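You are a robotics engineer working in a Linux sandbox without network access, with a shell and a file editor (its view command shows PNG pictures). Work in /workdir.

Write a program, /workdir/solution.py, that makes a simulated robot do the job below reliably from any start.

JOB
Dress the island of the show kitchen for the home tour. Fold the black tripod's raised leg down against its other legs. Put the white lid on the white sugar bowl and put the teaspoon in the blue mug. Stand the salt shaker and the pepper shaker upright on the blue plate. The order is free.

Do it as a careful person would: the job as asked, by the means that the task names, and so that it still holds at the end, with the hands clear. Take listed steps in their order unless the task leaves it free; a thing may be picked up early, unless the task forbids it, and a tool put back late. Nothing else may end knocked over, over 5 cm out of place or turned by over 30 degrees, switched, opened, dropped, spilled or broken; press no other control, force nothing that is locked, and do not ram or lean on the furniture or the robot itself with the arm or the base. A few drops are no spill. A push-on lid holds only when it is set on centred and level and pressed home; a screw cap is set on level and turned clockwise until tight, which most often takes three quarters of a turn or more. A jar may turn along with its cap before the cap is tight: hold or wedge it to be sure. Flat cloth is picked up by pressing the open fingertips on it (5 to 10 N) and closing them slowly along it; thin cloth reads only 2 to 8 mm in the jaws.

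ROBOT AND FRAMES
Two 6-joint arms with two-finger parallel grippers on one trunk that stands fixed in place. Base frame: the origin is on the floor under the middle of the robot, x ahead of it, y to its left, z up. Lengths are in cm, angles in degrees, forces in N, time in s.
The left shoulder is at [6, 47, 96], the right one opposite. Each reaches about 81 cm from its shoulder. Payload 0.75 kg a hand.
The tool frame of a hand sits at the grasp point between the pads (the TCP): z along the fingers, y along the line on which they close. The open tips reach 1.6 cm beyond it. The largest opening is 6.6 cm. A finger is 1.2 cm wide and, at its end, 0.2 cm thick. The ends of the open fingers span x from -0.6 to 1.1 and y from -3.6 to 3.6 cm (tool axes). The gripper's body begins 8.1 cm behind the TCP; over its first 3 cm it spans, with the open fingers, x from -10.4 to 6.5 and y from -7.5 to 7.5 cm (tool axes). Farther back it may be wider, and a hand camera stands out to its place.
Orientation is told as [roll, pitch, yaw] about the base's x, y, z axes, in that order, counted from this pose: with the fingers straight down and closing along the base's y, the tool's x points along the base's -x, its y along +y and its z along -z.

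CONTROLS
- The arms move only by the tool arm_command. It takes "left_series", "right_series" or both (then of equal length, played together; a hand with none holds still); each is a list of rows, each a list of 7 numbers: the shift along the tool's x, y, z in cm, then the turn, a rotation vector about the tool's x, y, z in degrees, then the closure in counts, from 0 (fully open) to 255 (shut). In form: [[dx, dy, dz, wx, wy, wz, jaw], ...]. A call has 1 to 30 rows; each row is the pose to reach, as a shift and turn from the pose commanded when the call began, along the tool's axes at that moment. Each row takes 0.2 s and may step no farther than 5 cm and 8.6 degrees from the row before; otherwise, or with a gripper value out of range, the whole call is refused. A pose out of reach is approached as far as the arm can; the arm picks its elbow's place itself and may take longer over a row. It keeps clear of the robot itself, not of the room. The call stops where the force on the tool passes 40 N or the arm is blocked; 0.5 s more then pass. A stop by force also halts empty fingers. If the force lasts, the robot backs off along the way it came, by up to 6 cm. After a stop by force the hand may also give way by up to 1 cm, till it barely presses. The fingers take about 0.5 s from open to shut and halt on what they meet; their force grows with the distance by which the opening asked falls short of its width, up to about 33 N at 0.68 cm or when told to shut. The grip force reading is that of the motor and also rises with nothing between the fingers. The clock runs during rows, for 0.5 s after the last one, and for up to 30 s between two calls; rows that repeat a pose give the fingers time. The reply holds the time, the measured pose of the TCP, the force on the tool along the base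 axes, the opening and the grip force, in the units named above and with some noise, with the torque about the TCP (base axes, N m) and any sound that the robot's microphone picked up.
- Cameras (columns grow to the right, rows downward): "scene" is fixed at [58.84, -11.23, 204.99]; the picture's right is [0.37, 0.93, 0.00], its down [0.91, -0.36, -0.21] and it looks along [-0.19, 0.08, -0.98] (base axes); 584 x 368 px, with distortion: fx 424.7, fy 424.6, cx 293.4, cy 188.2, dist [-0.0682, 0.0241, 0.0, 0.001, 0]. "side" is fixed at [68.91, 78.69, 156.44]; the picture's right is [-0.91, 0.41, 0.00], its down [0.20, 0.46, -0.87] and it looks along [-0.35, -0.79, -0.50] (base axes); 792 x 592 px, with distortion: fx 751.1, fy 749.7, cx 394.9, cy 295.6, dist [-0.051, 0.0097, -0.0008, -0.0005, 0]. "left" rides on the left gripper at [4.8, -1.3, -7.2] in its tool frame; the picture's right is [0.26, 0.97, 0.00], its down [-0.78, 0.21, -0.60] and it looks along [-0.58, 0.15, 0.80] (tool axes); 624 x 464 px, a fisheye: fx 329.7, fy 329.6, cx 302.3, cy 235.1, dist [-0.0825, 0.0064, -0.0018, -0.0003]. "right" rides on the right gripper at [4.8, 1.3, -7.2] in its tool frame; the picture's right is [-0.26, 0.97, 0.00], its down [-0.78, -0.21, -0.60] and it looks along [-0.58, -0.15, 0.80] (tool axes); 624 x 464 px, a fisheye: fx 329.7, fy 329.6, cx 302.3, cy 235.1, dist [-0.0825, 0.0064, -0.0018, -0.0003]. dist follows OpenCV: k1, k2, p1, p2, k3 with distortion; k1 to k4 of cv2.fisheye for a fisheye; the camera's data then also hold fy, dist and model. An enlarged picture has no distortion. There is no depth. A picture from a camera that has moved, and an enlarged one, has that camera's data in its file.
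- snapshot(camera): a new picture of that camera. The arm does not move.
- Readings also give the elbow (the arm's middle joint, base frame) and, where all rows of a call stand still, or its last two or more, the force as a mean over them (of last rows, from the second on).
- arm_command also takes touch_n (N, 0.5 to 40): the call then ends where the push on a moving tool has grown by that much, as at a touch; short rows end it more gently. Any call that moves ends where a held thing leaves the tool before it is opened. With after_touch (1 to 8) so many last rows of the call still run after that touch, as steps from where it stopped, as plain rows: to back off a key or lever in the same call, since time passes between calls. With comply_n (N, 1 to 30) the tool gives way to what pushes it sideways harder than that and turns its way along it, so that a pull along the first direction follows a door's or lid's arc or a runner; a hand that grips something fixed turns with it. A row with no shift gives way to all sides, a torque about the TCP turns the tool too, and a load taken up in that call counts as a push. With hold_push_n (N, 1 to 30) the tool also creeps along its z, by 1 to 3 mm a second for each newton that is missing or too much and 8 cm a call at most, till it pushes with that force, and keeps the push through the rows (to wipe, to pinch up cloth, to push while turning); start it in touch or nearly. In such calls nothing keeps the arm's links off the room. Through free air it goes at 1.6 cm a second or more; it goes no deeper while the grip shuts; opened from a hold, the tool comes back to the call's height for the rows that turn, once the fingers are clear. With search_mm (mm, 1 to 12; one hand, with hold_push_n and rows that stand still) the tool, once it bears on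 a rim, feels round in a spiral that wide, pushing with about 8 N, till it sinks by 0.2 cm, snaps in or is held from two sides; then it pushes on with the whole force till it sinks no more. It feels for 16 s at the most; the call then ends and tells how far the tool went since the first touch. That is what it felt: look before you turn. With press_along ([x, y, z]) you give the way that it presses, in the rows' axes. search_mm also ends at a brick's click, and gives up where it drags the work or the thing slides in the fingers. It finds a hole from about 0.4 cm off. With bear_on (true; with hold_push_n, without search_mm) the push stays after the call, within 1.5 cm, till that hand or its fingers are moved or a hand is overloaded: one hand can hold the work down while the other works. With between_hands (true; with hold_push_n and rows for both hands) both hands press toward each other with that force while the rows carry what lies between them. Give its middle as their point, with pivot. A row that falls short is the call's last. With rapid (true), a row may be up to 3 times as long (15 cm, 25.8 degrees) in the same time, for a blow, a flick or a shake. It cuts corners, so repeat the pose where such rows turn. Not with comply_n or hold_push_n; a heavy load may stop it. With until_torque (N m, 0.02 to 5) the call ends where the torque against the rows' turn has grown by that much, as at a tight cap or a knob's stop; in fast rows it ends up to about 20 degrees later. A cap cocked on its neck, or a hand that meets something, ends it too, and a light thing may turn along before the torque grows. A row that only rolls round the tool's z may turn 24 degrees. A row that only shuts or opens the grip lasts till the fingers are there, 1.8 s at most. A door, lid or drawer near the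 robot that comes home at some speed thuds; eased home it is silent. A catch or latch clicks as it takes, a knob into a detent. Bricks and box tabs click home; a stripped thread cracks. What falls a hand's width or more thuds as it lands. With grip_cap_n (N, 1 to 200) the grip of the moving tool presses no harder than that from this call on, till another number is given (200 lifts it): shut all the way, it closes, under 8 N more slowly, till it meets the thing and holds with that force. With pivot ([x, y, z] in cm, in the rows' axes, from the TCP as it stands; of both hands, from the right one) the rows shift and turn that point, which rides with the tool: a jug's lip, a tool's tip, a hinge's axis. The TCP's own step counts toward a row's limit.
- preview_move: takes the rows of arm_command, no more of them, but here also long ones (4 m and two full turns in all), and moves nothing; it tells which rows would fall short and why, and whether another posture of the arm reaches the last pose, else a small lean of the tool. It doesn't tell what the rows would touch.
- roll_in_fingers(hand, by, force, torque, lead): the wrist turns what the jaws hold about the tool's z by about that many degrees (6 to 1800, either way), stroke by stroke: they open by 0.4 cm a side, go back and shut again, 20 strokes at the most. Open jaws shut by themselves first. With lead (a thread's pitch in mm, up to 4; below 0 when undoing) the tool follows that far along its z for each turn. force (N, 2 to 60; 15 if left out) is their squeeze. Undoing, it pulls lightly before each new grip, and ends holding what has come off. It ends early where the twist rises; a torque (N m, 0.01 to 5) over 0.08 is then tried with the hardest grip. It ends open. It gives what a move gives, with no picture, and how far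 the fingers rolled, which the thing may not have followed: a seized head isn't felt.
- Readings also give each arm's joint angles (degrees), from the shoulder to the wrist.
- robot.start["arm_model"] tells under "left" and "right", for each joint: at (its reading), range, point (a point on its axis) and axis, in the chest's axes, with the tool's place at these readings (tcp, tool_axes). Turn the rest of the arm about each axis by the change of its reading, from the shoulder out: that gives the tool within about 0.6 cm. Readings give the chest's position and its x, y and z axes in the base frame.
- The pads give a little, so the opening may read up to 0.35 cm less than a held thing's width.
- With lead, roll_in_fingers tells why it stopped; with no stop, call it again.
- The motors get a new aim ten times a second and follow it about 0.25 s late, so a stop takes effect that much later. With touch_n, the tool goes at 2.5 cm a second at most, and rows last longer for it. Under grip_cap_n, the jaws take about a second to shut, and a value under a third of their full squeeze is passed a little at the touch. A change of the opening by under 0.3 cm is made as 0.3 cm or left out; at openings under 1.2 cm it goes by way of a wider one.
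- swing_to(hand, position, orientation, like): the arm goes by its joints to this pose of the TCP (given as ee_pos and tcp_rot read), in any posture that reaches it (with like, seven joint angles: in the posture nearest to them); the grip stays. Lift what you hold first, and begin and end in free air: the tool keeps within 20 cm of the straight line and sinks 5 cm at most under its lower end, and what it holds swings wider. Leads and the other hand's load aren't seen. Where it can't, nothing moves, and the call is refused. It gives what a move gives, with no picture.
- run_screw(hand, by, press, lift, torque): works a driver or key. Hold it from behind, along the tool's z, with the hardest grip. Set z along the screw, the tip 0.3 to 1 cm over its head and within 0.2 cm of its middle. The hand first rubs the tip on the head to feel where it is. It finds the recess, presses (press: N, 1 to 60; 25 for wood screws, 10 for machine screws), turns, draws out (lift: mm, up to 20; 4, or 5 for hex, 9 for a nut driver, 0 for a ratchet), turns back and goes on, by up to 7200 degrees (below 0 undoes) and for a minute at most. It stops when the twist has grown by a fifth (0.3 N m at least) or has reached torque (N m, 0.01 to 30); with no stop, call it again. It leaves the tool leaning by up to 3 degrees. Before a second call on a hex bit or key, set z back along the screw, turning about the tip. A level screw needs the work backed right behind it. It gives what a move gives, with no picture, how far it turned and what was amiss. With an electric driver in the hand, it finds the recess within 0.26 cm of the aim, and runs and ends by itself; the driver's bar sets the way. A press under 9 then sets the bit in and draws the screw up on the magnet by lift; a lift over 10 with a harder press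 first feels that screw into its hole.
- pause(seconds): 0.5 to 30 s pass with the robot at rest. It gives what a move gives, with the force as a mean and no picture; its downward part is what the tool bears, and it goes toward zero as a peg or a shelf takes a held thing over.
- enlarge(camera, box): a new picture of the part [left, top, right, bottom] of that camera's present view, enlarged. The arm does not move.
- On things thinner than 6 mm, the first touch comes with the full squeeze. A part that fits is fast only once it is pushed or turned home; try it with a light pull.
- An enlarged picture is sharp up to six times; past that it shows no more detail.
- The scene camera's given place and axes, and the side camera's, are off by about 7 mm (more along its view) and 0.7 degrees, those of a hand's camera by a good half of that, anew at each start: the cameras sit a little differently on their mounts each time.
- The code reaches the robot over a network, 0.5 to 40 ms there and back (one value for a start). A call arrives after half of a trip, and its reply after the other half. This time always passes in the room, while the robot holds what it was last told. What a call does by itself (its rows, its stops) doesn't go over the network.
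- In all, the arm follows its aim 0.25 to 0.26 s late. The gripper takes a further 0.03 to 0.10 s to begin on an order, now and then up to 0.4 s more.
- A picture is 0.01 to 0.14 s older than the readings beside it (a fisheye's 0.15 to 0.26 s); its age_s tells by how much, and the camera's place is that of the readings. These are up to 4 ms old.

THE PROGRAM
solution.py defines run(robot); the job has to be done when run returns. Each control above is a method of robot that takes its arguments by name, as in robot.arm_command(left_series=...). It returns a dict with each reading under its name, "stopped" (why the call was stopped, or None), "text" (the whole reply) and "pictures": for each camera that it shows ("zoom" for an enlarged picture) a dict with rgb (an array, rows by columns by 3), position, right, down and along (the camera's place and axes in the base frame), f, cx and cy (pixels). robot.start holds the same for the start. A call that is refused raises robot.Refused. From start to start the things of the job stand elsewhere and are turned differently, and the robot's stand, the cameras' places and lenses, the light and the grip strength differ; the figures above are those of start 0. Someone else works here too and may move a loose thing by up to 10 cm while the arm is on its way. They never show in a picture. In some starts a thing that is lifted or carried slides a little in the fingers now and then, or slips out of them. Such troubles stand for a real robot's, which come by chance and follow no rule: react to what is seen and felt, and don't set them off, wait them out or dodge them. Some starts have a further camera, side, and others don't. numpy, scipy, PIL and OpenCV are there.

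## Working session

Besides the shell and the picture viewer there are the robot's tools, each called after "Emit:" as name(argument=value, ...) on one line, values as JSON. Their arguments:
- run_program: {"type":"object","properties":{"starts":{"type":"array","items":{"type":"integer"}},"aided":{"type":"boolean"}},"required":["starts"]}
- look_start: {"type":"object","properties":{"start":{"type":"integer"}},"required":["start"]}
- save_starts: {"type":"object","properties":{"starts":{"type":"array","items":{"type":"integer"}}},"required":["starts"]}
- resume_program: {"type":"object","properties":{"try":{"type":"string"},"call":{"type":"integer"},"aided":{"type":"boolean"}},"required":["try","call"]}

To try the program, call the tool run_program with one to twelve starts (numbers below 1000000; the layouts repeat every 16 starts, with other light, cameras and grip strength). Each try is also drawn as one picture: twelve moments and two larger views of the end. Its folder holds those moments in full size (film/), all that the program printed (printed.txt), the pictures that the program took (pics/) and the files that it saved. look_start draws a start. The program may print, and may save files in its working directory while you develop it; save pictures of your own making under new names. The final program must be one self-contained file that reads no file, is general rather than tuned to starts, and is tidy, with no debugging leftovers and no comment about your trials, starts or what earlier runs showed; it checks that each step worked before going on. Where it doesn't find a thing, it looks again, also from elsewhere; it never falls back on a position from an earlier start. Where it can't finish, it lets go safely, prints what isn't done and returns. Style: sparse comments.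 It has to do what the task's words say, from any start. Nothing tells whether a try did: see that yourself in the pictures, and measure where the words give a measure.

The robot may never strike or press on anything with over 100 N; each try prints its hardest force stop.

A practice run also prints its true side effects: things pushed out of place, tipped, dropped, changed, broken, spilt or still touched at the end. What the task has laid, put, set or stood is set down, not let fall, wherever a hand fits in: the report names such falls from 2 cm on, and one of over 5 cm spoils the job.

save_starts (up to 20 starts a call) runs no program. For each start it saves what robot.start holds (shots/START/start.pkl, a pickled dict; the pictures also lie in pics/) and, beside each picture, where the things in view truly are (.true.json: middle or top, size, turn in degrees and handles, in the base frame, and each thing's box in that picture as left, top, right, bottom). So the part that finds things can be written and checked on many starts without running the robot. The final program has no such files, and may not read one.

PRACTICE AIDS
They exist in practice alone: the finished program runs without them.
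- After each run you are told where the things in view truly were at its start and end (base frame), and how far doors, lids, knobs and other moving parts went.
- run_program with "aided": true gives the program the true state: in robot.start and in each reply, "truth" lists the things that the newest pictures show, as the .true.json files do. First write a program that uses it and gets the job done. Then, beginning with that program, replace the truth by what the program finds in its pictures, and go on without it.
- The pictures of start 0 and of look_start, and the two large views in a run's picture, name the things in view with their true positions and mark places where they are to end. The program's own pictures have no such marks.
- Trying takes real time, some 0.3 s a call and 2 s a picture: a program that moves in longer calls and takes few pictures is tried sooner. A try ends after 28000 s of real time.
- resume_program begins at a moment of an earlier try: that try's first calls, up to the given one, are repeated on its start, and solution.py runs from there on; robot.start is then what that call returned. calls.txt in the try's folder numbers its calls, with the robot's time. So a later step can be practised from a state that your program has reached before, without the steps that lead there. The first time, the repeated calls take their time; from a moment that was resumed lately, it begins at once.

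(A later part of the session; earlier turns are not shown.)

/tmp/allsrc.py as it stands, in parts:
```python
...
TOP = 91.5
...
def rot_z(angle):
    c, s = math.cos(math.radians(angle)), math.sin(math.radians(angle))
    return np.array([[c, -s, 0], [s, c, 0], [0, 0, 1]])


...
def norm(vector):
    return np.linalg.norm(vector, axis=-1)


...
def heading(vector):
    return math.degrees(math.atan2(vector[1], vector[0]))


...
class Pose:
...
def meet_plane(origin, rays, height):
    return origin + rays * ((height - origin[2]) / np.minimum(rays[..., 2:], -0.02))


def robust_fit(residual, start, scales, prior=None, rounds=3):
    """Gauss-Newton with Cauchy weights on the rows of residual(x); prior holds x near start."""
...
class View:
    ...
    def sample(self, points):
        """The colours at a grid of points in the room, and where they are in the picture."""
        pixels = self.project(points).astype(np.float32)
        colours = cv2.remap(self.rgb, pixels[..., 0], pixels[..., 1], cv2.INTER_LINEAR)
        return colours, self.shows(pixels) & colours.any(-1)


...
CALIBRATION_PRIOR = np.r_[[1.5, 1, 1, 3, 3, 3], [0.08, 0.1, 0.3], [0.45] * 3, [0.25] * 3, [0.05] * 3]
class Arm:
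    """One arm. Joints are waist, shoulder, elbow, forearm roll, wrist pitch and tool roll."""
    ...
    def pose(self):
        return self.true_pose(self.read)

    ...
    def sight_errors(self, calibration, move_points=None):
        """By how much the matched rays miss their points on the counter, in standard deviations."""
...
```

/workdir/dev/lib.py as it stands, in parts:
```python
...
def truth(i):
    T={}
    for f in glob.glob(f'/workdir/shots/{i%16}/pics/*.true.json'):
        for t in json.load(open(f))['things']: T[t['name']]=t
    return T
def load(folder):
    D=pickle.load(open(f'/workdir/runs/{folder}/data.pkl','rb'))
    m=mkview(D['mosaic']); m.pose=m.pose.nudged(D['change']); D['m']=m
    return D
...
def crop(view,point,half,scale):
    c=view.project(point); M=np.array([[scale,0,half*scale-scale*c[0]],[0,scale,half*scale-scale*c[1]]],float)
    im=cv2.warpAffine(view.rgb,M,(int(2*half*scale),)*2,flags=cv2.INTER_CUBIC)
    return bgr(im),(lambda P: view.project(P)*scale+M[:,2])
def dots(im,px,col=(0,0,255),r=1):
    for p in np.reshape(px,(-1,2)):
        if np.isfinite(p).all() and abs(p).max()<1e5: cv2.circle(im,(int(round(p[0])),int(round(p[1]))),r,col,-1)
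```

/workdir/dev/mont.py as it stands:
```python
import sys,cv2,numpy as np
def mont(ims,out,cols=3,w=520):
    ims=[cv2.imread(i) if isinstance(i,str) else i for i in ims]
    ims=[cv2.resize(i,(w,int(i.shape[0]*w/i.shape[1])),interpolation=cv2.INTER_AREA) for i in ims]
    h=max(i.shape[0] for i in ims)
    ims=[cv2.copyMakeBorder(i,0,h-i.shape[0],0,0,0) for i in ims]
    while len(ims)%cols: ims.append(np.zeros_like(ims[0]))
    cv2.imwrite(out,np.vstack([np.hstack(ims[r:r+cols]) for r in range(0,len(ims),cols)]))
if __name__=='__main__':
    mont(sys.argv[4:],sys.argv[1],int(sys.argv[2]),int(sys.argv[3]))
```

View /workdir/dev/m.png

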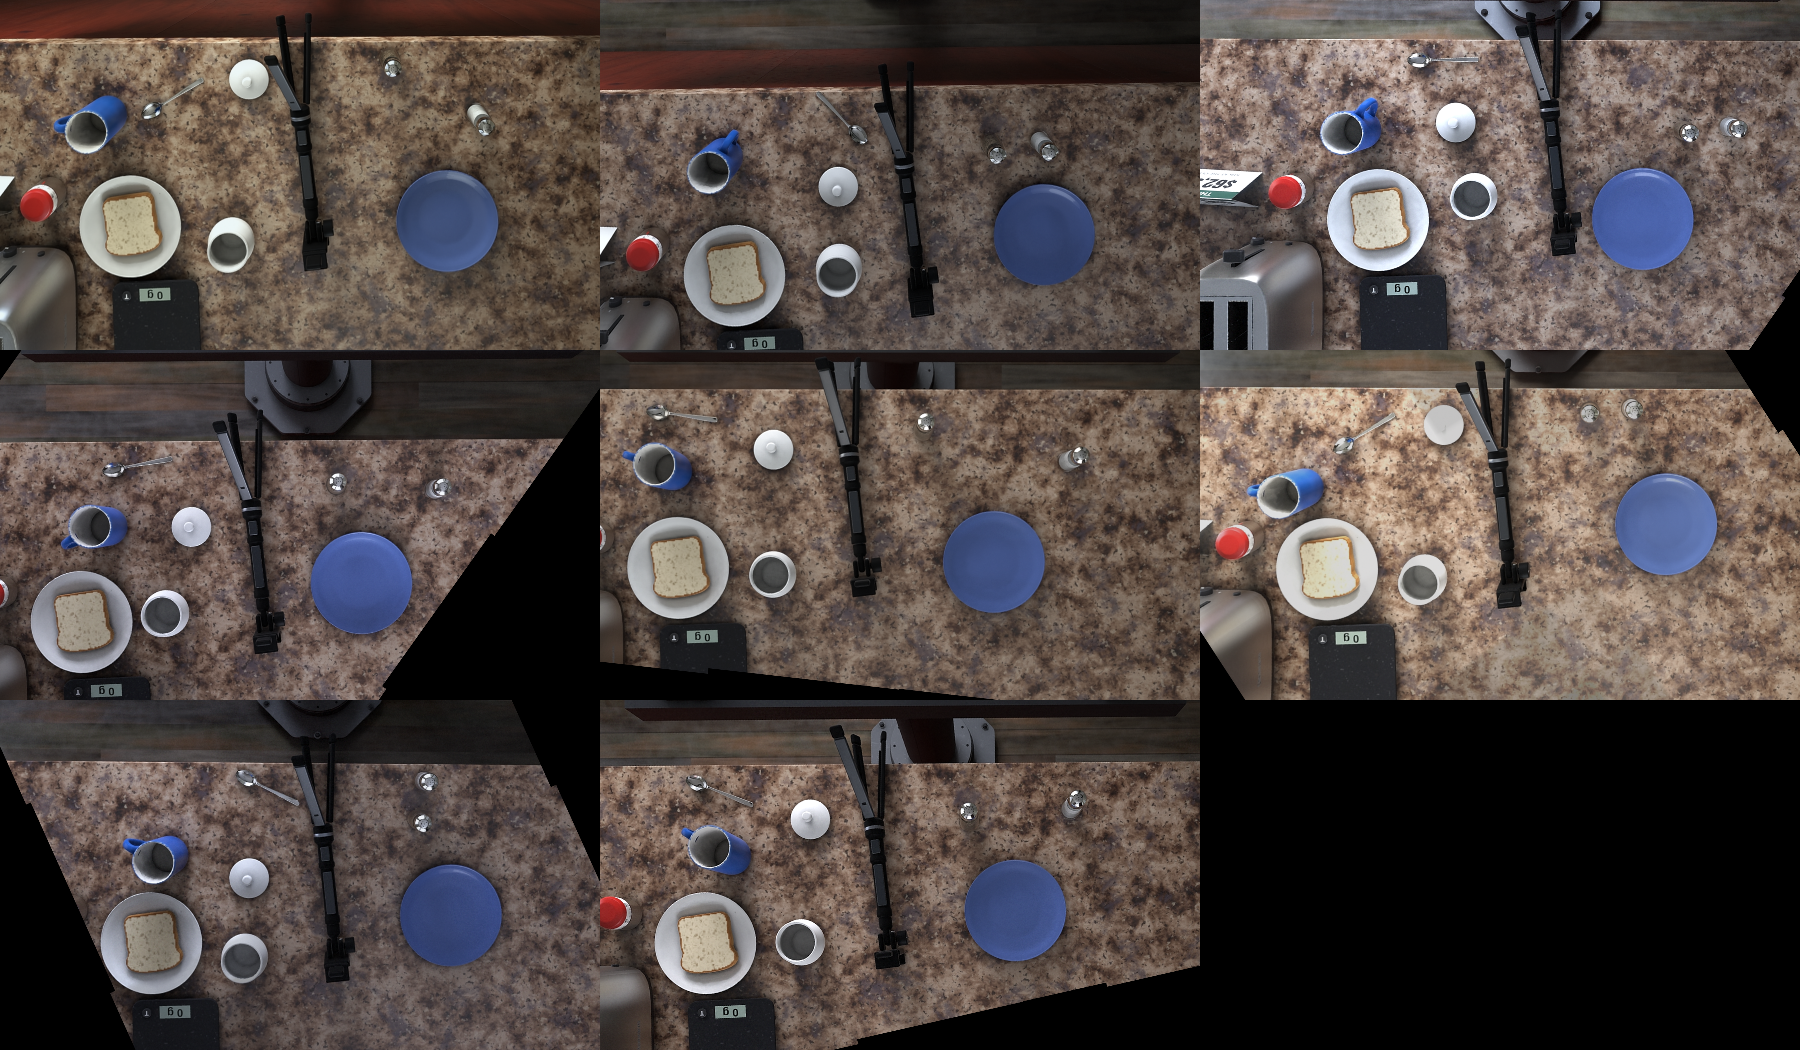

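Emit:
run_program(starts=[9,10,11,12,13,14,15])

```text
start 9: the program ran to its end; ended at 152 s after 59 calls; force stops 0; side effects: none; picture: runs/010_start9/film.png
truly, at the start (base frame, cm): third tripod leg middle [38.1, -7.3, 102.1], turned to 45.0 degrees (shut 0.0, open 52.0); sugar bowl lid middle [44.8, -15.6, 93.3], turned -124.0 degrees; sugar bowl middle [70.4, -16.9, 94.7], turned -168.0 degrees; teaspoon middle [38.1, -33.6, 92.2], turned 30.0 degrees; mug blue top [52.2, -29.3, 92.2], turned -81.0 degrees; pepper shaker middle [40.7, 18.6, 95.9], turned -20.0 degrees; side plate top [57.8, 28.4, 92.1], turned 103.0 degrees; salt shaker middle [41.7, 32.0, 95.9], turned -134.0 degrees; first tripod leg middle [35.4, -3.5, 93.0], turned to 7.7 degrees (shut 0.0, open 52.0); mug middle [52.5, -31.1, 96.2], turned -81.0 degrees; second tripod leg middle [35.8, -7.8, 92.8], turned to 2.2 degrees (shut 0.0, open 52.0); dial middle [62.5, -55.0, 96.3], turned to 0.0 degrees (shut 0.0, open 355.0); kitchen timer middle [62.5, -55.0, 93.2], turned -90.0 degrees; phone tripod middle [54.1, -4.0, 94.8], turned 97.0 degrees; tripod extension middle [59.0, -3.5, 95.1], slid to 0.0 (shut 0.0, open 15.0); price card middle [62.5, -71.0, 96.2], turned -93.0 degrees
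truly, at the end (base frame, cm): third tripod leg middle [38.1, -7.3, 102.1], turned to 45.0 degrees (shut 0.0, open 52.0); sugar bowl lid middle [44.8, -15.6, 93.3], turned -124.0 degrees; sugar bowl middle [70.4, -16.9, 94.7], turned -168.0 degrees; teaspoon middle [38.1, -33.6, 92.2], turned 30.0 degrees; mug blue top [52.2, -29.3, 92.2], turned -81.0 degrees; pepper shaker middle [40.7, 18.6, 95.9], turned -20.0 degrees; side plate top [57.8, 28.4, 92.1], turned 103.0 degrees; salt shaker middle [41.7, 32.0, 95.9], turned -134.0 degrees
truly, parts that move: third tripod leg turns from 0 (shut) to 52 (open) degrees: 45 at the start, 45 to 45 on the way, 45 at the end; first tripod leg turns from 0 (shut) to 52 (open) degrees: 7.7 at the start, 7.7 to 7.7 on the way, 7.7 at the end; second tripod leg turns from 0 (shut) to 52 (open) degrees: 2.2 at the start, 2.2 to 2.2 on the way, 2.2 at the end; dial turns from 0 (shut) to 355 (open) degrees: 0 at the start, 0 to 0 on the way, 0 at the end; tripod extension slides from 0 (shut) to 150 (open) mm: 0 at the start, 0 to 0 on the way, 0 at the end; tripod thumb screw turns from 0 (shut) to 120 (open) degrees: 0 at the start, 0 to 0 on the way, 0 at the end; phone clamp jaw slides from 0 (shut) to 28 (open) mm: -0 at the start, -0 to -0 on the way, -0 at the end; tripod head turns from 0 (shut) to 85 (open) degrees: 85 at the start, 85 to 85 on the way, 85 at the end

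start 10: the program ran to its end; ended at 158 s after 64 calls; force stops 0; side effects: none; picture: runs/010_start10/film.png
truly, at the start (base frame, cm): third tripod leg middle [38.1, -7.3, 102.1], turned to 45.0 degrees (shut 0.0, open 52.0); sugar bowl lid middle [57.1, -16.1, 93.3], turned 14.0 degrees; sugar bowl middle [69.0, -19.6, 94.7], turned 167.0 degrees; teaspoon middle [41.9, -29.9, 92.2], turned 125.0 degrees; mug blue top [53.0, -31.0, 92.2], turned -90.0 degrees; pepper shaker middle [43.6, 12.1, 95.9], turned -8.0 degrees; side plate top [62.3, 28.8, 92.1], turned 162.0 degrees; salt shaker middle [41.6, 21.2, 95.9], turned 165.0 degrees; second tripod leg middle [35.8, -7.8, 92.8], turned to 2.2 degrees (shut 0.0, open 52.0); first tripod leg middle [35.4, -3.5, 93.0], turned to 7.7 degrees (shut 0.0, open 52.0); phone tripod middle [54.1, -4.0, 94.8], turned 97.0 degrees; mug middle [53.0, -32.8, 96.2], turned -90.0 degrees; tripod extension middle [59.0, -3.5, 95.1], slid to 0.0 (shut 0.0, open 15.0)
truly, at the end (base frame, cm): third tripod leg middle [38.1, -7.3, 102.1], turned to 45.0 degrees (shut 0.0, open 52.0); sugar bowl lid middle [57.1, -16.1, 93.3], turned 14.0 degrees; sugar bowl middle [69.0, -19.6, 94.7], turned 167.0 degrees; teaspoon middle [41.9, -29.9, 92.2], turned 125.0 degrees; mug blue top [53.0, -31.0, 92.2], turned -90.0 degrees; pepper shaker middle [43.6, 12.1, 95.9], turned -8.0 degrees; side plate top [62.3, 28.8, 92.1], turned 162.0 degrees; salt shaker middle [41.6, 21.2, 95.9], turned 165.0 degrees
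truly, parts that move: third tripod leg turns from 0 (shut) to 52 (open) degrees: 45 at the start, 45 to 45 on the way, 45 at the end; second tripod leg turns from 0 (shut) to 52 (open) degrees: 2.2 at the start, 2.2 to 2.2 on the way, 2.2 at the end; first tripod leg turns from 0 (shut) to 52 (open) degrees: 7.7 at the start, 7.7 to 7.7 on the way, 7.7 at the end; tripod extension slides from 0 (shut) to 150 (open) mm: 0 at the start, 0 to 0 on the way, 0 at the end; tripod thumb screw turns from 0 (shut) to 120 (open) degrees: 0 at the start, 0 to 0 on the way, 0 at the end; phone clamp jaw slides from 0 (shut) to 28 (open) mm: -0 at the start, -0 to -0 on the way, -0 at the end; tripod head turns from 0 (shut) to 85 (open) degrees: 85 at the start, 85 to 85 on the way, 85 at the end; dial turns from 0 (shut) to 355 (open) degrees: 0 at the start, 0 to 0 on the way, 0 at the end

start 11: the program ran to its end; ended at 155 s after 60 calls; force stops 0; side effects: none; picture: runs/010_start11/film.png
truly, at the start (base frame, cm): third tripod leg middle [38.1, 2.7, 102.1], turned to 45.0 degrees (shut 0.0, open 52.0); sugar bowl lid middle [37.3, -7.4, 93.3], turned 18.0 degrees; sugar bowl middle [63.1, -11.1, 94.7], turned -91.0 degrees; teaspoon middle [44.1, -15.4, 92.2], turned -2.0 degrees; pepper shaker middle [40.5, 28.1, 95.9], turned 58.0 degrees; side plate top [60.4, 20.9, 92.1], turned 178.0 degrees; salt shaker middle [40.4, 36.7, 95.9], turned -152.0 degrees; first tripod leg middle [35.4, 6.5, 93.0], turned to 7.7 degrees (shut 0.0, open 52.0); second tripod leg middle [35.8, 2.2, 92.8], turned to 2.2 degrees (shut 0.0, open 52.0); mug middle [51.5, -30.8, 96.2], turned -97.0 degrees; dial middle [62.5, -45.0, 96.3], turned to 0.0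 degrees (shut 0.0, open 355.0); phone tripod middle [54.1, 6.0, 94.8], turned 97.0 degrees; kitchen timer middle [62.5, -45.0, 93.2], turned -90.0 degrees; price card middle [62.5, -61.0, 96.2], turned -93.0 degrees; tripod extension middle [59.0, 6.5, 95.1], slid to 0.0 (shut 0.0, open 15.0)
truly, at the end (base frame, cm): third tripod leg middle [38.1, 2.7, 102.1], turned to 45.0 degrees (shut 0.0, open 52.0); sugar bowl lid middle [37.3, -7.4, 93.3], turned 18.0 degrees; sugar bowl middle [63.1, -11.1, 94.7], turned -91.0 degrees; teaspoon middle [44.1, -15.4, 92.2], turned -2.0 degrees; mug blue top [51.7, -29.0, 92.2], turned -97.0 degrees; pepper shaker middle [40.5, 28.1, 95.9], turned 58.0 degrees; side plate top [60.4, 20.9, 92.1], turned 178.0 degrees; salt shaker middle [40.4, 36.7, 95.9], turned -152.0 degrees; price card middle [62.5, -61.0, 96.2], turned -93.0 degrees
truly, parts that move: third tripod leg turns from 0 (shut) to 52 (open) degrees: 45 at the start, 45 to 45 on the way, 45 at the end; first tripod leg turns from 0 (shut) to 52 (open) degrees: 7.7 at the start, 7.7 to 7.7 on the way, 7.7 at the end; second tripod leg turns from 0 (shut) to 52 (open) degrees: 2.2 at the start, 2.2 to 2.2 on the way, 2.2 at the end; dial turns from 0 (shut) to 355 (open) degrees: 0 at the start, 0 to 0 on the way, 0 at the end; tripod extension slides from 0 (shut) to 150 (open) mm: 0 at the start, 0 to 0 on the way, 0 at the end; tripod thumb screw turns from 0 (shut) to 120 (open) degrees: 0 at the start, 0 to 0 on the way, 0 at the end; phone clamp jaw slides from 0 (shut) to 28 (open) mm: -0 at the start, -0 to -0 on the way, -0 at the end; tripod head turns from 0 (shut) to 85 (open) degrees: 85 at the start, 85 to 85 on the way, 85 at the end

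start 12: the program ran to its end; ended at 152 s after 59 calls; force stops 0; side effects: none; picture: runs/010_start12/film.png
truly, at the start (base frame, cm): third tripod leg middle [33.1, 17.7, 102.1], turned to 45.0 degrees (shut 0.0, open 52.0); sugar bowl lid middle [36.4, 8.8, 93.3], turned -47.0 degrees; sugar bowl middle [66.3, 8.1, 94.7], turned -58.0 degrees; teaspoon middle [32.8, -12.3, 92.2], turned 69.0 degrees; mug blue top [45.0, -8.7, 92.2], turned -102.0 degrees; pepper shaker middle [31.1, 35.1, 95.9], turned 104.0 degrees; side plate top [53.6, 49.5, 92.1], turned -48.0 degrees; salt shaker middle [34.3, 46.4, 95.9], turned -102.0 degrees; first tripod leg middle [30.4, 21.5, 93.0], turned to 7.7 degrees (shut 0.0, open 52.0); second tripod leg middle [30.8, 17.2, 92.8], turned to 2.2 degrees (shut 0.0, open 52.0); phone tripod middle [49.1, 21.0, 94.8], turned 97.0 degrees; price card middle [57.5, -46.0, 96.2], turned -93.0 degrees; tripod extension middle [54.0, 21.5, 95.1], slid to 0.0 (shut 0.0, open 15.0); dial middle [57.5, -30.0, 96.3], turned to 0.0 degrees (shut 0.0, open 355.0); kitchen timer middle [57.5, -30.0, 93.2], turned -90.0 degrees; lid middle [70.0, -53.0, 112.5], turned -90.0 degrees
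truly, at the end (base frame, cm): third tripod leg middle [33.1, 17.7, 102.1], turned to 45.0 degrees (shut 0.0, open 52.0); sugar bowl lid middle [36.4, 8.8, 93.3], turned -47.0 degrees; sugar bowl middle [66.3, 8.1, 94.7], turned -58.0 degrees; teaspoon middle [32.8, -12.3, 92.2], turned 69.0 degrees; mug blue top [45.0, -8.7, 92.2], turned -102.0 degrees; pepper shaker middle [31.1, 35.1, 95.9], turned 104.0 degrees; side plate top [53.6, 49.5, 92.1], turned -48.0 degrees; salt shaker middle [34.3, 46.4, 95.9], turned -102.0 degrees; mobile phone middle [38.0, -88.0, 91.9], turned -90.0 degrees; side plate middle [53.6, 49.5, 92.5], turned -48.0 degrees; price card middle [57.5, -46.0, 96.2], turned -93.0 degrees
truly, parts that move: third tripod leg turns from 0 (shut) to 52 (open) degrees: 45 at the start, 45 to 45 on the way, 45 at the end; first tripod leg turns from 0 (shut) to 52 (open) degrees: 7.7 at the start, 7.7 to 7.7 on the way, 7.7 at the end; second tripod leg turns from 0 (shut) to 52 (open) degrees: 2.2 at the start, 2.2 to 2.2 on the way, 2.2 at the end; tripod extension slides from 0 (shut) to 150 (open) mm: 0 at the start, 0 to 0 on the way, 0 at the end; dial turns from 0 (shut) to 355 (open) degrees: 0 at the start, 0 to 0 on the way, 0 at the end; toaster browning dial turns from 0 (shut) to 250 (open) degrees: 100 at the start, 100 to 100 on the way, 100 at the end; tripod thumb screw turns from 0 (shut) to 120 (open) degrees: 0 at the start, 0 to 0 on the way, 0 at the end; phone clamp jaw slides from 0 (shut) to 28 (open) mm: -0 at the start, -0 to -0 on the way, -0 at the end

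start 13: the program ran to its end; ended at 156 s after 59 calls; force stops 0; side effects: none; picture: runs/010_start13/film.png
truly, at the start (base frame, cm): third tripod leg middle [33.1, -12.3, 102.1], turned to 45.0 degrees (shut 0.0, open 52.0); sugar bowl lid middle [41.5, -20.6, 93.3], turned -116.0 degrees; sugar bowl middle [54.2, -22.0, 94.7], turned -162.0 degrees; teaspoon middle [34.2, -33.1, 92.2], turned 27.0 degrees; mug blue top [44.9, -47.1, 92.2], turned -62.0 degrees; pepper shaker middle [34.8, 4.8, 95.9], turned 39.0 degrees; side plate top [57.0, 6.9, 92.1], turned -11.0 degrees; salt shaker middle [51.3, 24.4, 95.9], turned 122.0 degrees; second tripod leg middle [30.8, -12.8, 92.8], turned to 2.2 degrees (shut 0.0, open 52.0); first tripod leg middle [30.4, -8.5, 93.0], turned to 7.7 degrees (shut 0.0, open 52.0); phone tripod middle [49.1, -9.0, 94.8], turned 97.0 degrees; mug middle [45.7, -48.7, 96.2], turned -62.0 degrees; tripod extension middle [54.0, -8.5, 95.1], slid to 0.0 (shut 0.0, open 15.0)
truly, at the end (base frame, cm): third tripod leg middle [33.1, -12.3, 102.1], turned to 45.0 degrees (shut 0.0, open 52.0); sugar bowl lid middle [41.5, -20.6, 93.3], turned -116.0 degrees; sugar bowl middle [54.2, -22.0, 94.7], turned -162.0 degrees; teaspoon middle [34.2, -33.1, 92.2], turned 27.0 degrees; mug blue top [44.9, -47.1, 92.2], turned -62.0 degrees; pepper shaker middle [34.8, 4.8, 95.9], turned 39.0 degrees; side plate top [57.0, 6.9, 92.1], turned -11.0 degrees; salt shaker middle [51.3, 24.4, 95.9], turned 122.0 degrees; mug middle [45.7, -48.7, 96.2], turned -62.0 degrees; dial middle [57.5, -60.0, 96.3], turned to 0.0 degrees (shut 0.0, open 355.0); price card middle [57.5, -76.0, 96.2], turned -93.0 degrees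; kitchen timer middle [57.5, -60.0, 93.2], turned -90.0 degrees
truly, parts that move: third tripod leg turns from 0 (shut) to 52 (open) degrees: 45 at the start, 45 to 45 on the way, 45 at the end; second tripod leg turns from 0 (shut) to 52 (open) degrees: 2.2 at the start, 2.2 to 2.2 on the way, 2.2 at the end; first tripod leg turns from 0 (shut) to 52 (open) degrees: 7.7 at the start, 7.7 to 7.7 on the way, 7.7 at the end; tripod extension slides from 0 (shut) to 150 (open) mm: 0 at the start, 0 to 0 on the way, 0 at the end; dial turns from 0 (shut) to 355 (open) degrees: 0 at the start, 0 to 0 on the way, 0 at the end; tripod thumb screw turns from 0 (shut) to 120 (open) degrees: 0 at the start, 0 to 0 on the way, 0 at the end; phone clamp jaw slides from 0 (shut) to 28 (open) mm: -0 at the start, -0 to -0 on the way, -0 at the end; tripod head turns from 0 (shut) to 85 (open) degrees: 85 at the start, 85 to 85 on the way, 85 at the end

start 14: the program ran to its end; ended at 153 s after 58 calls; force stops 0; side effects: none; picture: runs/010_start14/film.png
truly, at the start (base frame, cm): third tripod leg middle [33.1, -2.3, 102.1], turned to 45.0 degrees (shut 0.0, open 52.0); sugar bowl lid middle [42.8, -11.6, 93.3], turned 46.0 degrees; sugar bowl middle [57.5, -13.0, 94.7], turned -68.0 degrees; teaspoon middle [31.7, -34.7, 92.2], turned 112.0 degrees; mug blue top [45.4, -27.7, 92.2], turned -74.0 degrees; pepper shaker middle [32.4, 19.6, 95.9], turned -154.0 degrees; side plate top [56.3, 29.7, 92.1], turned -15.0 degrees; salt shaker middle [33.5, 40.6, 95.9], turned -51.0 degrees; first tripod leg middle [30.4, 1.5, 93.0], turned to 7.7 degrees (shut 0.0, open 52.0); second tripod leg middle [30.8, -2.8, 92.8], turned to 2.2 degrees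 (shut 0.0, open 52.0); mug middle [45.9, -29.4, 96.2], turned -74.0 degrees; phone tripod middle [49.1, 1.0, 94.8], turned 97.0 degrees; tripod extension middle [54.0, 1.5, 95.1], slid to 0.0 (shut 0.0, open 15.0); side plate middle [56.3, 29.7, 92.5], turned -15.0 degrees
truly, at the end (base frame, cm): third tripod leg middle [33.1, -2.3, 102.1], turned to 45.0 degrees (shut 0.0, open 52.0); sugar bowl lid middle [42.8, -11.6, 93.3], turned 46.0 degrees; sugar bowl middle [57.5, -13.0, 94.7], turned -68.0 degrees; teaspoon middle [31.7, -34.7, 92.2], turned 112.0 degrees; mug blue top [45.4, -27.7, 92.2], turned -74.0 degrees; pepper shaker middle [32.4, 19.6, 95.9], turned -154.0 degrees; side plate top [56.3, 29.7, 92.1], turned -15.0 degrees; salt shaker middle [33.5, 40.6, 95.9], turned -51.0 degrees; price card middle [57.5, -66.0, 96.2], turned -93.0 degrees; dial middle [57.5, -50.0, 96.3], turned to 0.0 degrees (shut 0.0, open 355.0); kitchen timer middle [57.5, -50.0, 93.2], turned -90.0 degrees
truly, parts that move: third tripod leg turns from 0 (shut) to 52 (open) degrees: 45 at the start, 45 to 45 on the way, 45 at the end; first tripod leg turns from 0 (shut) to 52 (open) degrees: 7.7 at the start, 7.7 to 7.7 on the way, 7.7 at the end; second tripod leg turns from 0 (shut) to 52 (open) degrees: 2.2 at the start, 2.2 to 2.2 on the way, 2.2 at the end; tripod extension slides from 0 (shut) to 150 (open) mm: 0 at the start, 0 to 0 on the way, 0 at the end; dial turns from 0 (shut) to 355 (open) degrees: 0 at the start, 0 to 0 on the way, 0 at the end; tripod thumb screw turns from 0 (shut) to 120 (open) degrees: 0 at the start, 0 to 0 on the way, 0 at the end; phone clamp jaw slides from 0 (shut) to 28 (open) mm: -0 at the start, -0 to -0 on the way,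 -0 at the end; tripod head turns from 0 (shut) to 85 (open) degrees: 85 at the start, 85 to 85 on the way, 85 at the end

start 15: the program ran to its end; ended at 154 s after 58 calls; force stops 0; side effects: none; picture: runs/010_start15/film.png
truly, at the start (base frame, cm): third tripod leg middle [33.1, -2.3, 102.1], turned to 45.0 degrees (shut 0.0, open 52.0); sugar bowl lid middle [43.5, -11.2, 93.3], turned -44.0 degrees; sugar bowl middle [61.5, -12.2, 94.7], turned -109.0 degrees; teaspoon middle [42.2, -21.3, 92.2], turned 8.0 degrees; mug blue top [43.2, -34.8, 92.2], turned 88.0 degrees; pepper shaker middle [36.8, 23.2, 95.9], turned -55.0 degrees; side plate top [55.0, 29.7, 92.1], turned -25.0 degrees; salt shaker middle [32.1, 30.7, 95.9], turned -41.0 degrees; second tripod leg middle [30.8, -2.8, 92.8], turned to 2.2 degrees (shut 0.0, open 52.0); first tripod leg middle [30.4, 1.5, 93.0], turned to 7.7 degrees (shut 0.0, open 52.0); phone tripod middle [49.1, 1.0, 94.8], turned 97.0 degrees; mug middle [43.2, -33.0, 96.2], turned 88.0 degrees; tripod extension middle [54.0, 1.5, 95.1], slid to 0.0 (shut 0.0, open 15.0); side plate middle [55.0, 29.7, 92.5], turned -25.0 degrees
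truly, at the end (base frame, cm): third tripod leg middle [33.1, -2.3, 102.1], turned to 45.0 degrees (shut 0.0, open 52.0); sugar bowl lid middle [43.5, -11.2, 93.3], turned -44.0 degrees; sugar bowl middle [61.5, -12.2, 94.7], turned -109.0 degrees; teaspoon middle [42.2, -21.3, 92.2], turned 8.0 degrees; mug blue top [43.2, -34.8, 92.2], turned 88.0 degrees; pepper shaker middle [36.8, 23.2, 95.9], turned -55.0 degrees; side plate top [55.0, 29.7, 92.1], turned -25.0 degrees; salt shaker middle [32.1, 30.7, 95.9], turned -41.0 degrees; price card middle [57.5, -66.0, 96.2], turned -93.0 degrees; mug middle [43.2, -33.0, 96.2], turned 88.0 degrees; dial middle [57.5, -50.0, 96.3], turned to 0.0 degrees (shut 0.0, open 355.0)
truly, parts that move: third tripod leg turns from 0 (shut) to 52 (open) degrees: 45 at the start, 45 to 45 on the way, 45 at the end; second tripod leg turns from 0 (shut) to 52 (open) degrees: 2.2 at the start, 2.2 to 2.2 on the way, 2.2 at the end; first tripod leg turns from 0 (shut) to 52 (open) degrees: 7.7 at the start, 7.7 to 7.7 on the way, 7.7 at the end; tripod extension slides from 0 (shut) to 150 (open) mm: 0 at the start, 0 to 0 on the way, 0 at the end; dial turns from 0 (shut) to 355 (open) degrees: 0 at the start, 0 to 0 on the way, 0 at the end; tripod thumb screw turns from 0 (shut) to 120 (open) degrees: 0 at the start, 0 to 0 on the way, 0 at the end; phone clamp jaw slides from 0 (shut) to 28 (open) mm: -0 at the start, -0 to -0 on the way, -0 at the end; tripod head turns from 0 (shut) to 85 (open) degrees: 85 at the start, 85 to 85 on the way, 85 at the end
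```

```bash
cd /workdir; cat >> dev/lib.py <<'EOF'
FOLD={0:'008_start0',**{i:f'009_start{i}' for i in range(1,9)},**{i:f'010_start{i}' for i in range(9,16)}}
def circle(c,r,z,n=48):
    a=np.linspace(0,2*np.pi,n,endpoint=False); return np.c_[c[0]+r*np.cos(a),c[1]+r*np.sin(a),np.full(n,z)]
def mugaxis(T):
    t=T['mug']; a=np.radians(t['yaw']); return np.array(t['centre'][:2])-1.85*np.array([np.cos(a),np.sin(a)])
EOF
cat > /tmp/a.py <<'EOF'
import sys; sys.path.insert(0,'/workdir/dev')
from lib import *
ims=[]
for i in (1,2,3,6):
    D=load(FOLD[i]); m=D['m']; T=truth(i)
    for n,circs in (('sugar bowl lid',[(3.9,92.5),(0.95,94.7)]),('sugar bowl',[(4.45,94.5),(3.4,98)]),('salt shaker',[(2.1,91.5),(1.75,99.5)]),('pepper shaker',[(2.1,91.5),(1.75,99.5)]),('mug',[(3.9,101)]),('teaspoon',[])):
        c=np.array(T[n]['centre']); 
        if n=='mug': c[:2]=mugaxis(T)
        half=80 if n in('mug','teaspoon') else 60 if 'bowl' in n else 45
        im,pr=crop(m,c,half,150/half)
        for r,z in circs: dots(im,pr(circle(c,r,z,24)))
        ims.append(im)
mont(ims,'/workdir/dev/m.png',6,300)
EOF
python /tmp/a.py
```

```text
(no output)
```

View /workdir/dev/m.png

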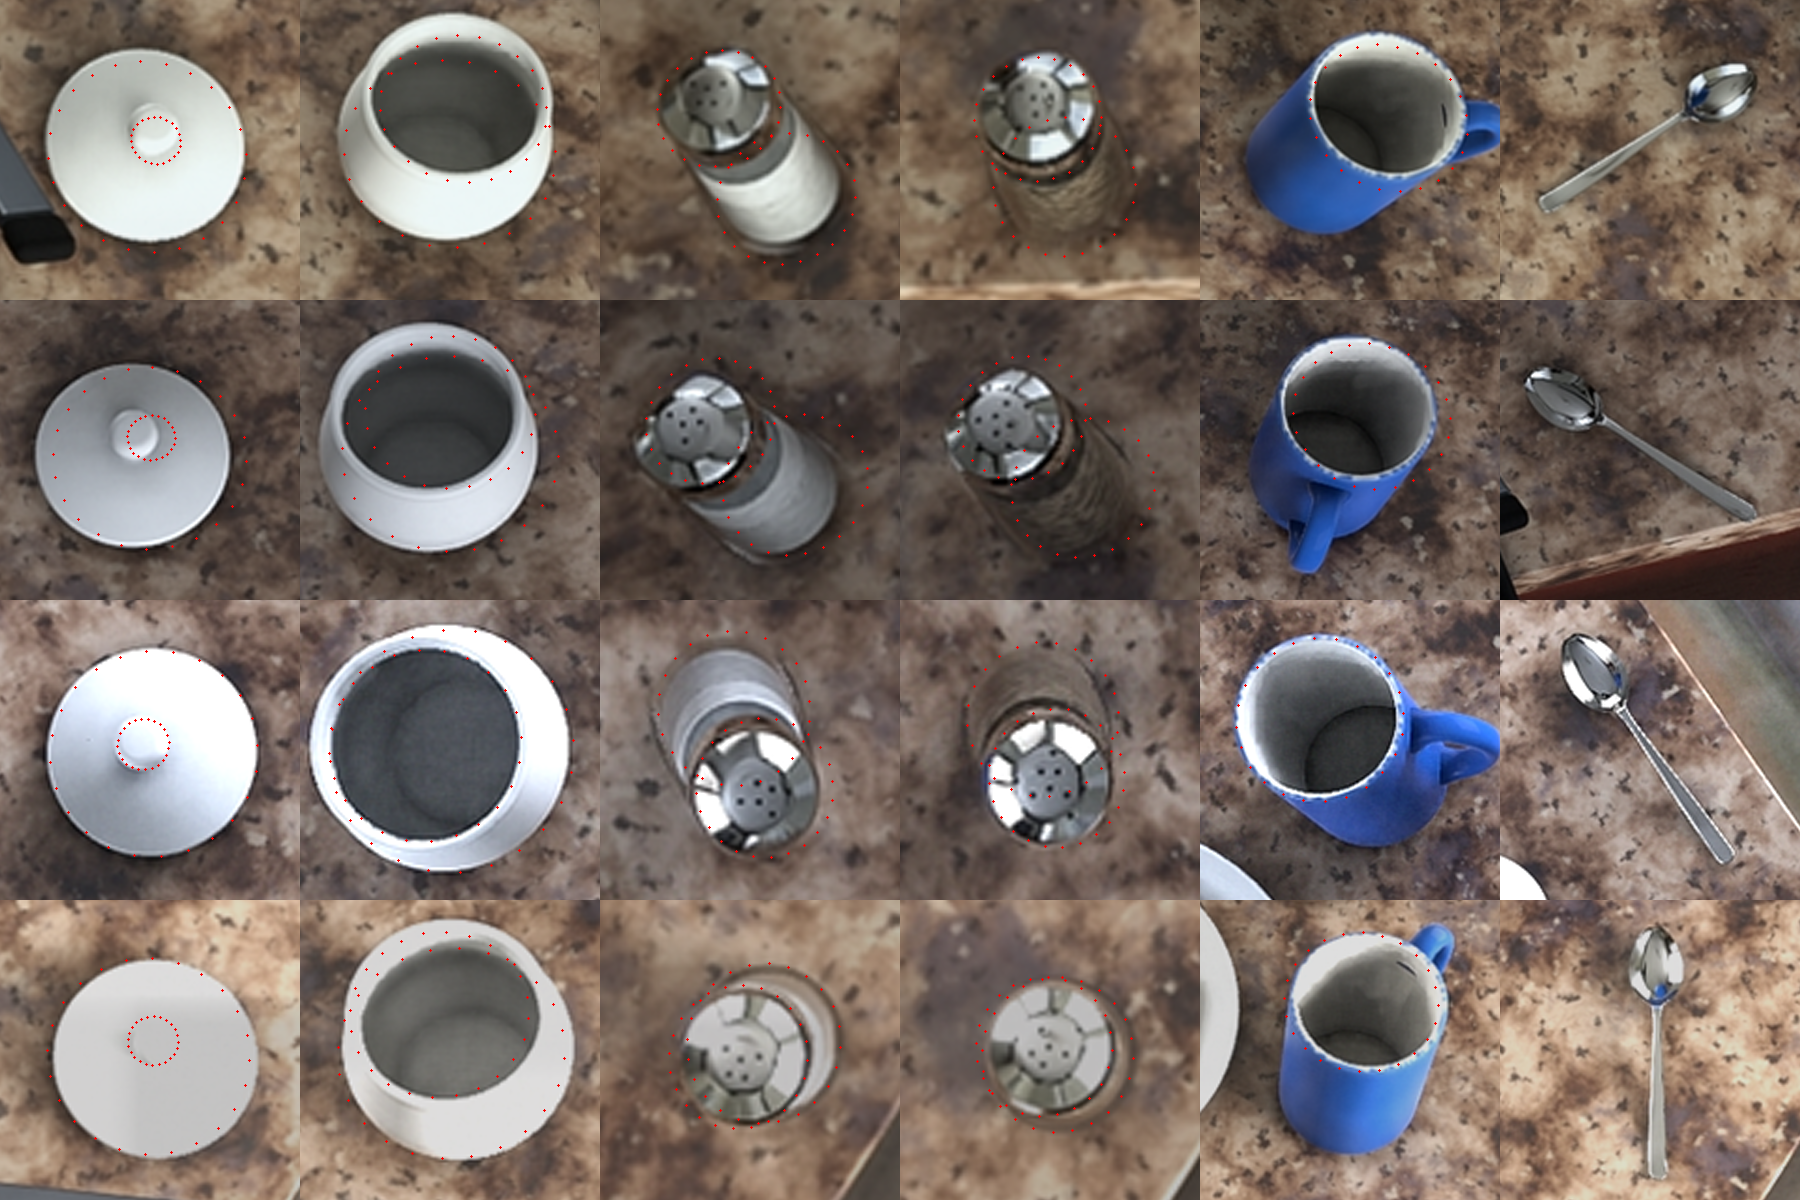

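```bash
cd /workdir; cat > /tmp/a.py <<'EOF'
import sys; sys.path.insert(0,'/workdir/dev')
from lib import *
def circfit(m,c,r,z):
    c=np.array(c[:2],float); a=np.linspace(0,2*np.pi,72,endpoint=False); n=np.c_[np.cos(a),np.sin(a)]
    x=np.r_[c,r]
    for w in (0.9,0.5,0.3):
        s=np.arange(-w,w+1e-6,0.03)
        P=x[:2]+n[:,None]*(x[2]+s)[None,:,None]; P=np.dstack([P,np.full(P.shape[:2],z)])
        col=m.sample(P)[0].astype(float)
        g=np.linalg.norm(ndimage.gaussian_filter1d(col,2,axis=1,order=1),axis=2)
        E=P[np.arange(72),g.argmax(1),:2]
        x=robust_fit(lambda x:(norm(E-x[:2])-x[2])[:,None],x,(0.3,0.1,0.04))
    return x
for i in range(16):
    D=load(FOLD[i]); m=D['m']; T=truth(i); out=[]
    pl=[t for f in glob.glob(f'shots/{i}/pics/*.true.json') for t in json.load(open(f))['things'] if t['name']=='side plate' and 'centre' in t and t['centre'][1]>T['third tripod leg']['centre'][1]] 
    if not pl: pl=[t for f in glob.glob(f'shots/{i}/pics/*.true.json') for t in json.load(open(f))['things'] if t['name']=='side plate' and 'top' in t]
    pc=pl[0].get('centre',pl[0].get('top'))
    for c,r,z in ((T['sugar bowl lid']['centre'],3.9,92.5),(pc,10,93.5),(T['pepper shaker']['centre'],1.7,99.3),(T['salt shaker']['centre'],1.7,99.3)):
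        x=circfit(m,c,r,z); out.append(np.r_[x[:2]-c[:2],x[2]])
    print(i,*out,D['start']['chest position'],np.round(D['start']['chest axes'][0],4),D['change'])
print(D['start']['arm_model']['left']['point'],D['start']['arm_model']['right']['point'])
EOF
python /tmp/a.py
```

```text
0 [0.05 0.16 3.92] [0.01 0.15 9.96] [-0.04  0.21  1.55] [ 0.01 -0.09  1.3 ] [0.01, -0.01, 96.01] [ 1. -0.  0.] [-0.07  0.4  -1.38  0.28 -0.34 -0.52]
1 [0.49 0.07 3.93] [0.3  0.22 9.98] [0.41 0.05 1.53] [0.27 0.02 1.43] [0.0, -0.01, 96.01] [1. 0. 0.] [ 0.   -0.06  1.06 -0.03  0.18  0.44]
2 [0.28 0.65 3.92] [-0.24  0.7   9.92] [-0.08  0.45  1.43] [0.01 0.24 1.23] [-0.01, -0.0, 96.0] [1. 0. 0.] [ 0.55  0.37  0.3  -0.06 -0.32  0.17]
3 [ 0.04 -0.11  3.93] [ 0.23 -0.17  9.98] [0.24 0.04 1.56] [0.26 0.07 1.57] [0.0, 0.01, 95.99] [1. 0. 0.] [ 0.03  0.17 -1.14  0.02  0.03 -0.59]
4 [0.37 0.5  3.93] [0.21 0.62 9.99] [-0.1   0.14  1.15] [0.1  0.25 1.3 ] [-0.01, -0.01, 96.02] [1. 0. 0.] [-0.01  0.04 -0.66  0.23  0.    0.45]
5 [ 0.   -0.2   3.94] [ 0.03 -0.23  9.98] [-0.03 -0.16  1.54] [-0.01 -0.25  1.42] [0.0, 0.01, 95.99] [ 1. -0.  0.] [ 0.16 -0.12 -0.46  0.23 -0.18 -0.06]
6 [-0.27 -0.06  3.95] [-0.06 -0.17  9.97] [-0.12 -0.1   1.56] [-0.1   0.01  1.58] [-0.0, -0.01, 96.0] [1. 0. 0.] [-0.19  0.47 -0.95 -0.64 -0.05  0.5 ]
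7 [-0.34 -0.5   3.94] [ 0.07 -0.53  9.98] [-0.03 -0.33  1.54] [-0.04 -0.26  1.55] [0.0, -0.01, 96.02] [1. 0. 0.] [ 0.05  0.26 -1.31  0.11 -0.13 -0.62]
8 [0.02 0.28 3.93] [-0.37  0.39  9.95] [-0.03 -0.01  1.22] [-0.23  0.    1.21] [-0.0, 0.0, 96.0] [1. 0. 0.] [ 0.25  1.61  0.55 -0.46 -0.19  0.24]
9 [ 0.01 -0.31  3.93] [ 0.08 -0.31  9.98] [ 0.03 -0.26  1.55] [ 0.1  -0.55  1.31] [-0.01, -0.0, 96.0] [1. 0. 0.] [-0.34 -0.85 -0.74  0.4   0.12 -0.16]
10 [0.16 0.59 3.93] [-0.4   0.58  9.95] [0.   0.09 1.24] [-0.28  0.42  1.54] [-0.0, -0.0, 96.0] [1. 0. 0.] [0.33 1.15 0.99 0.37 0.75 0.89]
11 [0.07 0.01 3.92] [ 0.15 -0.04  9.95] [0.15 0.04 1.55] [0.15 0.01 1.53] [0.01, -0.02, 96.0] [1. 0. 0.] [ 0.35 -0.57 -1.5  -0.75 -0.56  0.39]
12 [-0.21  0.05  3.93] [-0.09  0.    9.98] [-0.04 -0.21  1.3 ] [-0.19  0.14  1.56] [0.0, -0.01, 96.01] [1. 0. 0.] [ 0.47  0.49  0.09 -0.05 -0.24  0.52]
13 [0.56 0.05 3.92] [ 0.75 -0.06  9.96] [0.64 0.1  1.55] [ 0.59 -0.31  1.18] [0.01, -0.0, 96.0] [ 1. -0.  0.] [ 0.17  0.21 -0.13 -0.4   0.35 -0.43]
14 [0.59 0.18 3.93] [0.44 0.1  9.95] [ 0.39 -0.2   1.24] [ 0.39 -0.24  1.22] [0.0, -0.01, 95.98] [1. 0. 0.] [-0.52  0.58 -0.35 -0.04  0.06  0.38]
15 [0.09 0.03 3.94] [ 0.16 -0.04  9.96] [0.15 0.05 1.55] [0.14 0.07 1.55] [0.0, -0.0, 95.99] [1. 0. 0.] [-0.25  0.22 -0.71 -0.29  0.51  0.47]
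[[6.0, 47.0, -4.81], [6.0, 47.0, 0.0], [6.0, 47.0, 0.0], [3.07, 47.01, 30.44], [21.13, 46.97, 39.02], [30.17, 46.96, 43.31], [30.11, 46.97, 32.84]] [[6.0, -47.0, -4.8], [6.0, -47.0, 0.0], [6.0, -47.0, 0.0], [13.59, -34.06, 26.65], [21.93, -19.85, 38.0], [26.1, -12.75, 43.67], [26.03, -12.85, 33.19]]
```

```bash
cd /workdir; cat >> dev/lib.py <<'EOF'
class Fake:
    def __init__(s,start): s.start=start
def arms_of(D):
    arms=[Arm(Fake(D['start']),s) for s in ('left','right')]
    for a,c in zip(arms,D['cal']): a.calibration=c
    return arms
EOF
cat > /tmp/b.py <<'EOF'
import sys; sys.path.insert(0,'/workdir/dev')
from lib import *
for i,(lid,pl,dl,dp) in {2:((56.6,-13),(66.2,27.5),(.28,.65),(-.24,.7)),13:((41.5,-20.6),(57,6.9),(.56,.05),(.75,-.06)),10:((57.1,-16.1),(62.3,28.8),(.16,.59),(-.4,.58))}.items():
    D=load(FOLD[i]); arms=arms_of(D); given=Pose(*D['mosaic']['pose']); pose=D['m'].pose
    A=np.array([lid,pl]); B=A+np.array([dl,dp])
    ang=heading(A[1]-A[0])-heading(B[1]-B[0]); R=rot_z(ang); t=np.r_[A.mean(0),0]-R@np.r_[B.mean(0),0]
    print(i,'rigid',round(ang,2),t)
    for a,raw in zip(arms,D['raw']):
        S=[(r,ra,meet_plane(pose.p,(p-given.p)@given.R@pose.R.T,TOP)) for r,ra,p in raw]
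        a.sightings=S; e0=np.square(a.sight_errors(a.calibration)).sum()
        a.sightings=[(r,ra,p@R.T+t) for r,ra,p in S]
        f=least_squares(a.sight_errors,a.calibration,x_scale=CALIBRATION_PRIOR)
        print('  ',a.side,round(e0),round(2*f.cost),f.x[15:],f.x[0]-a.calibration[0])
EOF
python /tmp/b.py
```

```text
2 rigid -0.71 [-0.11  0.09  0.  ]
   left 200 269 [ 0.37 -0.02  0.26] -0.6829898610348666
   right 157 314 [-0.55  0.08 -0.04] -0.6708725619492746
13 rigid 0.4 [-0.7  -0.34  0.  ]
   left 258 627 [-0.84 -0.25 -0.08] 0.3239223133507957
   right 299 386 [-0.3  -0.31 -0.15] 0.4037467442186671
10 rigid -0.7 [0.04 0.15 0.  ]
   left 187 318 [0.5  0.12 0.27] -0.6643355597432494
   right 113 211 [-0.44  0.05 -0.13] -0.6684376536240184
```

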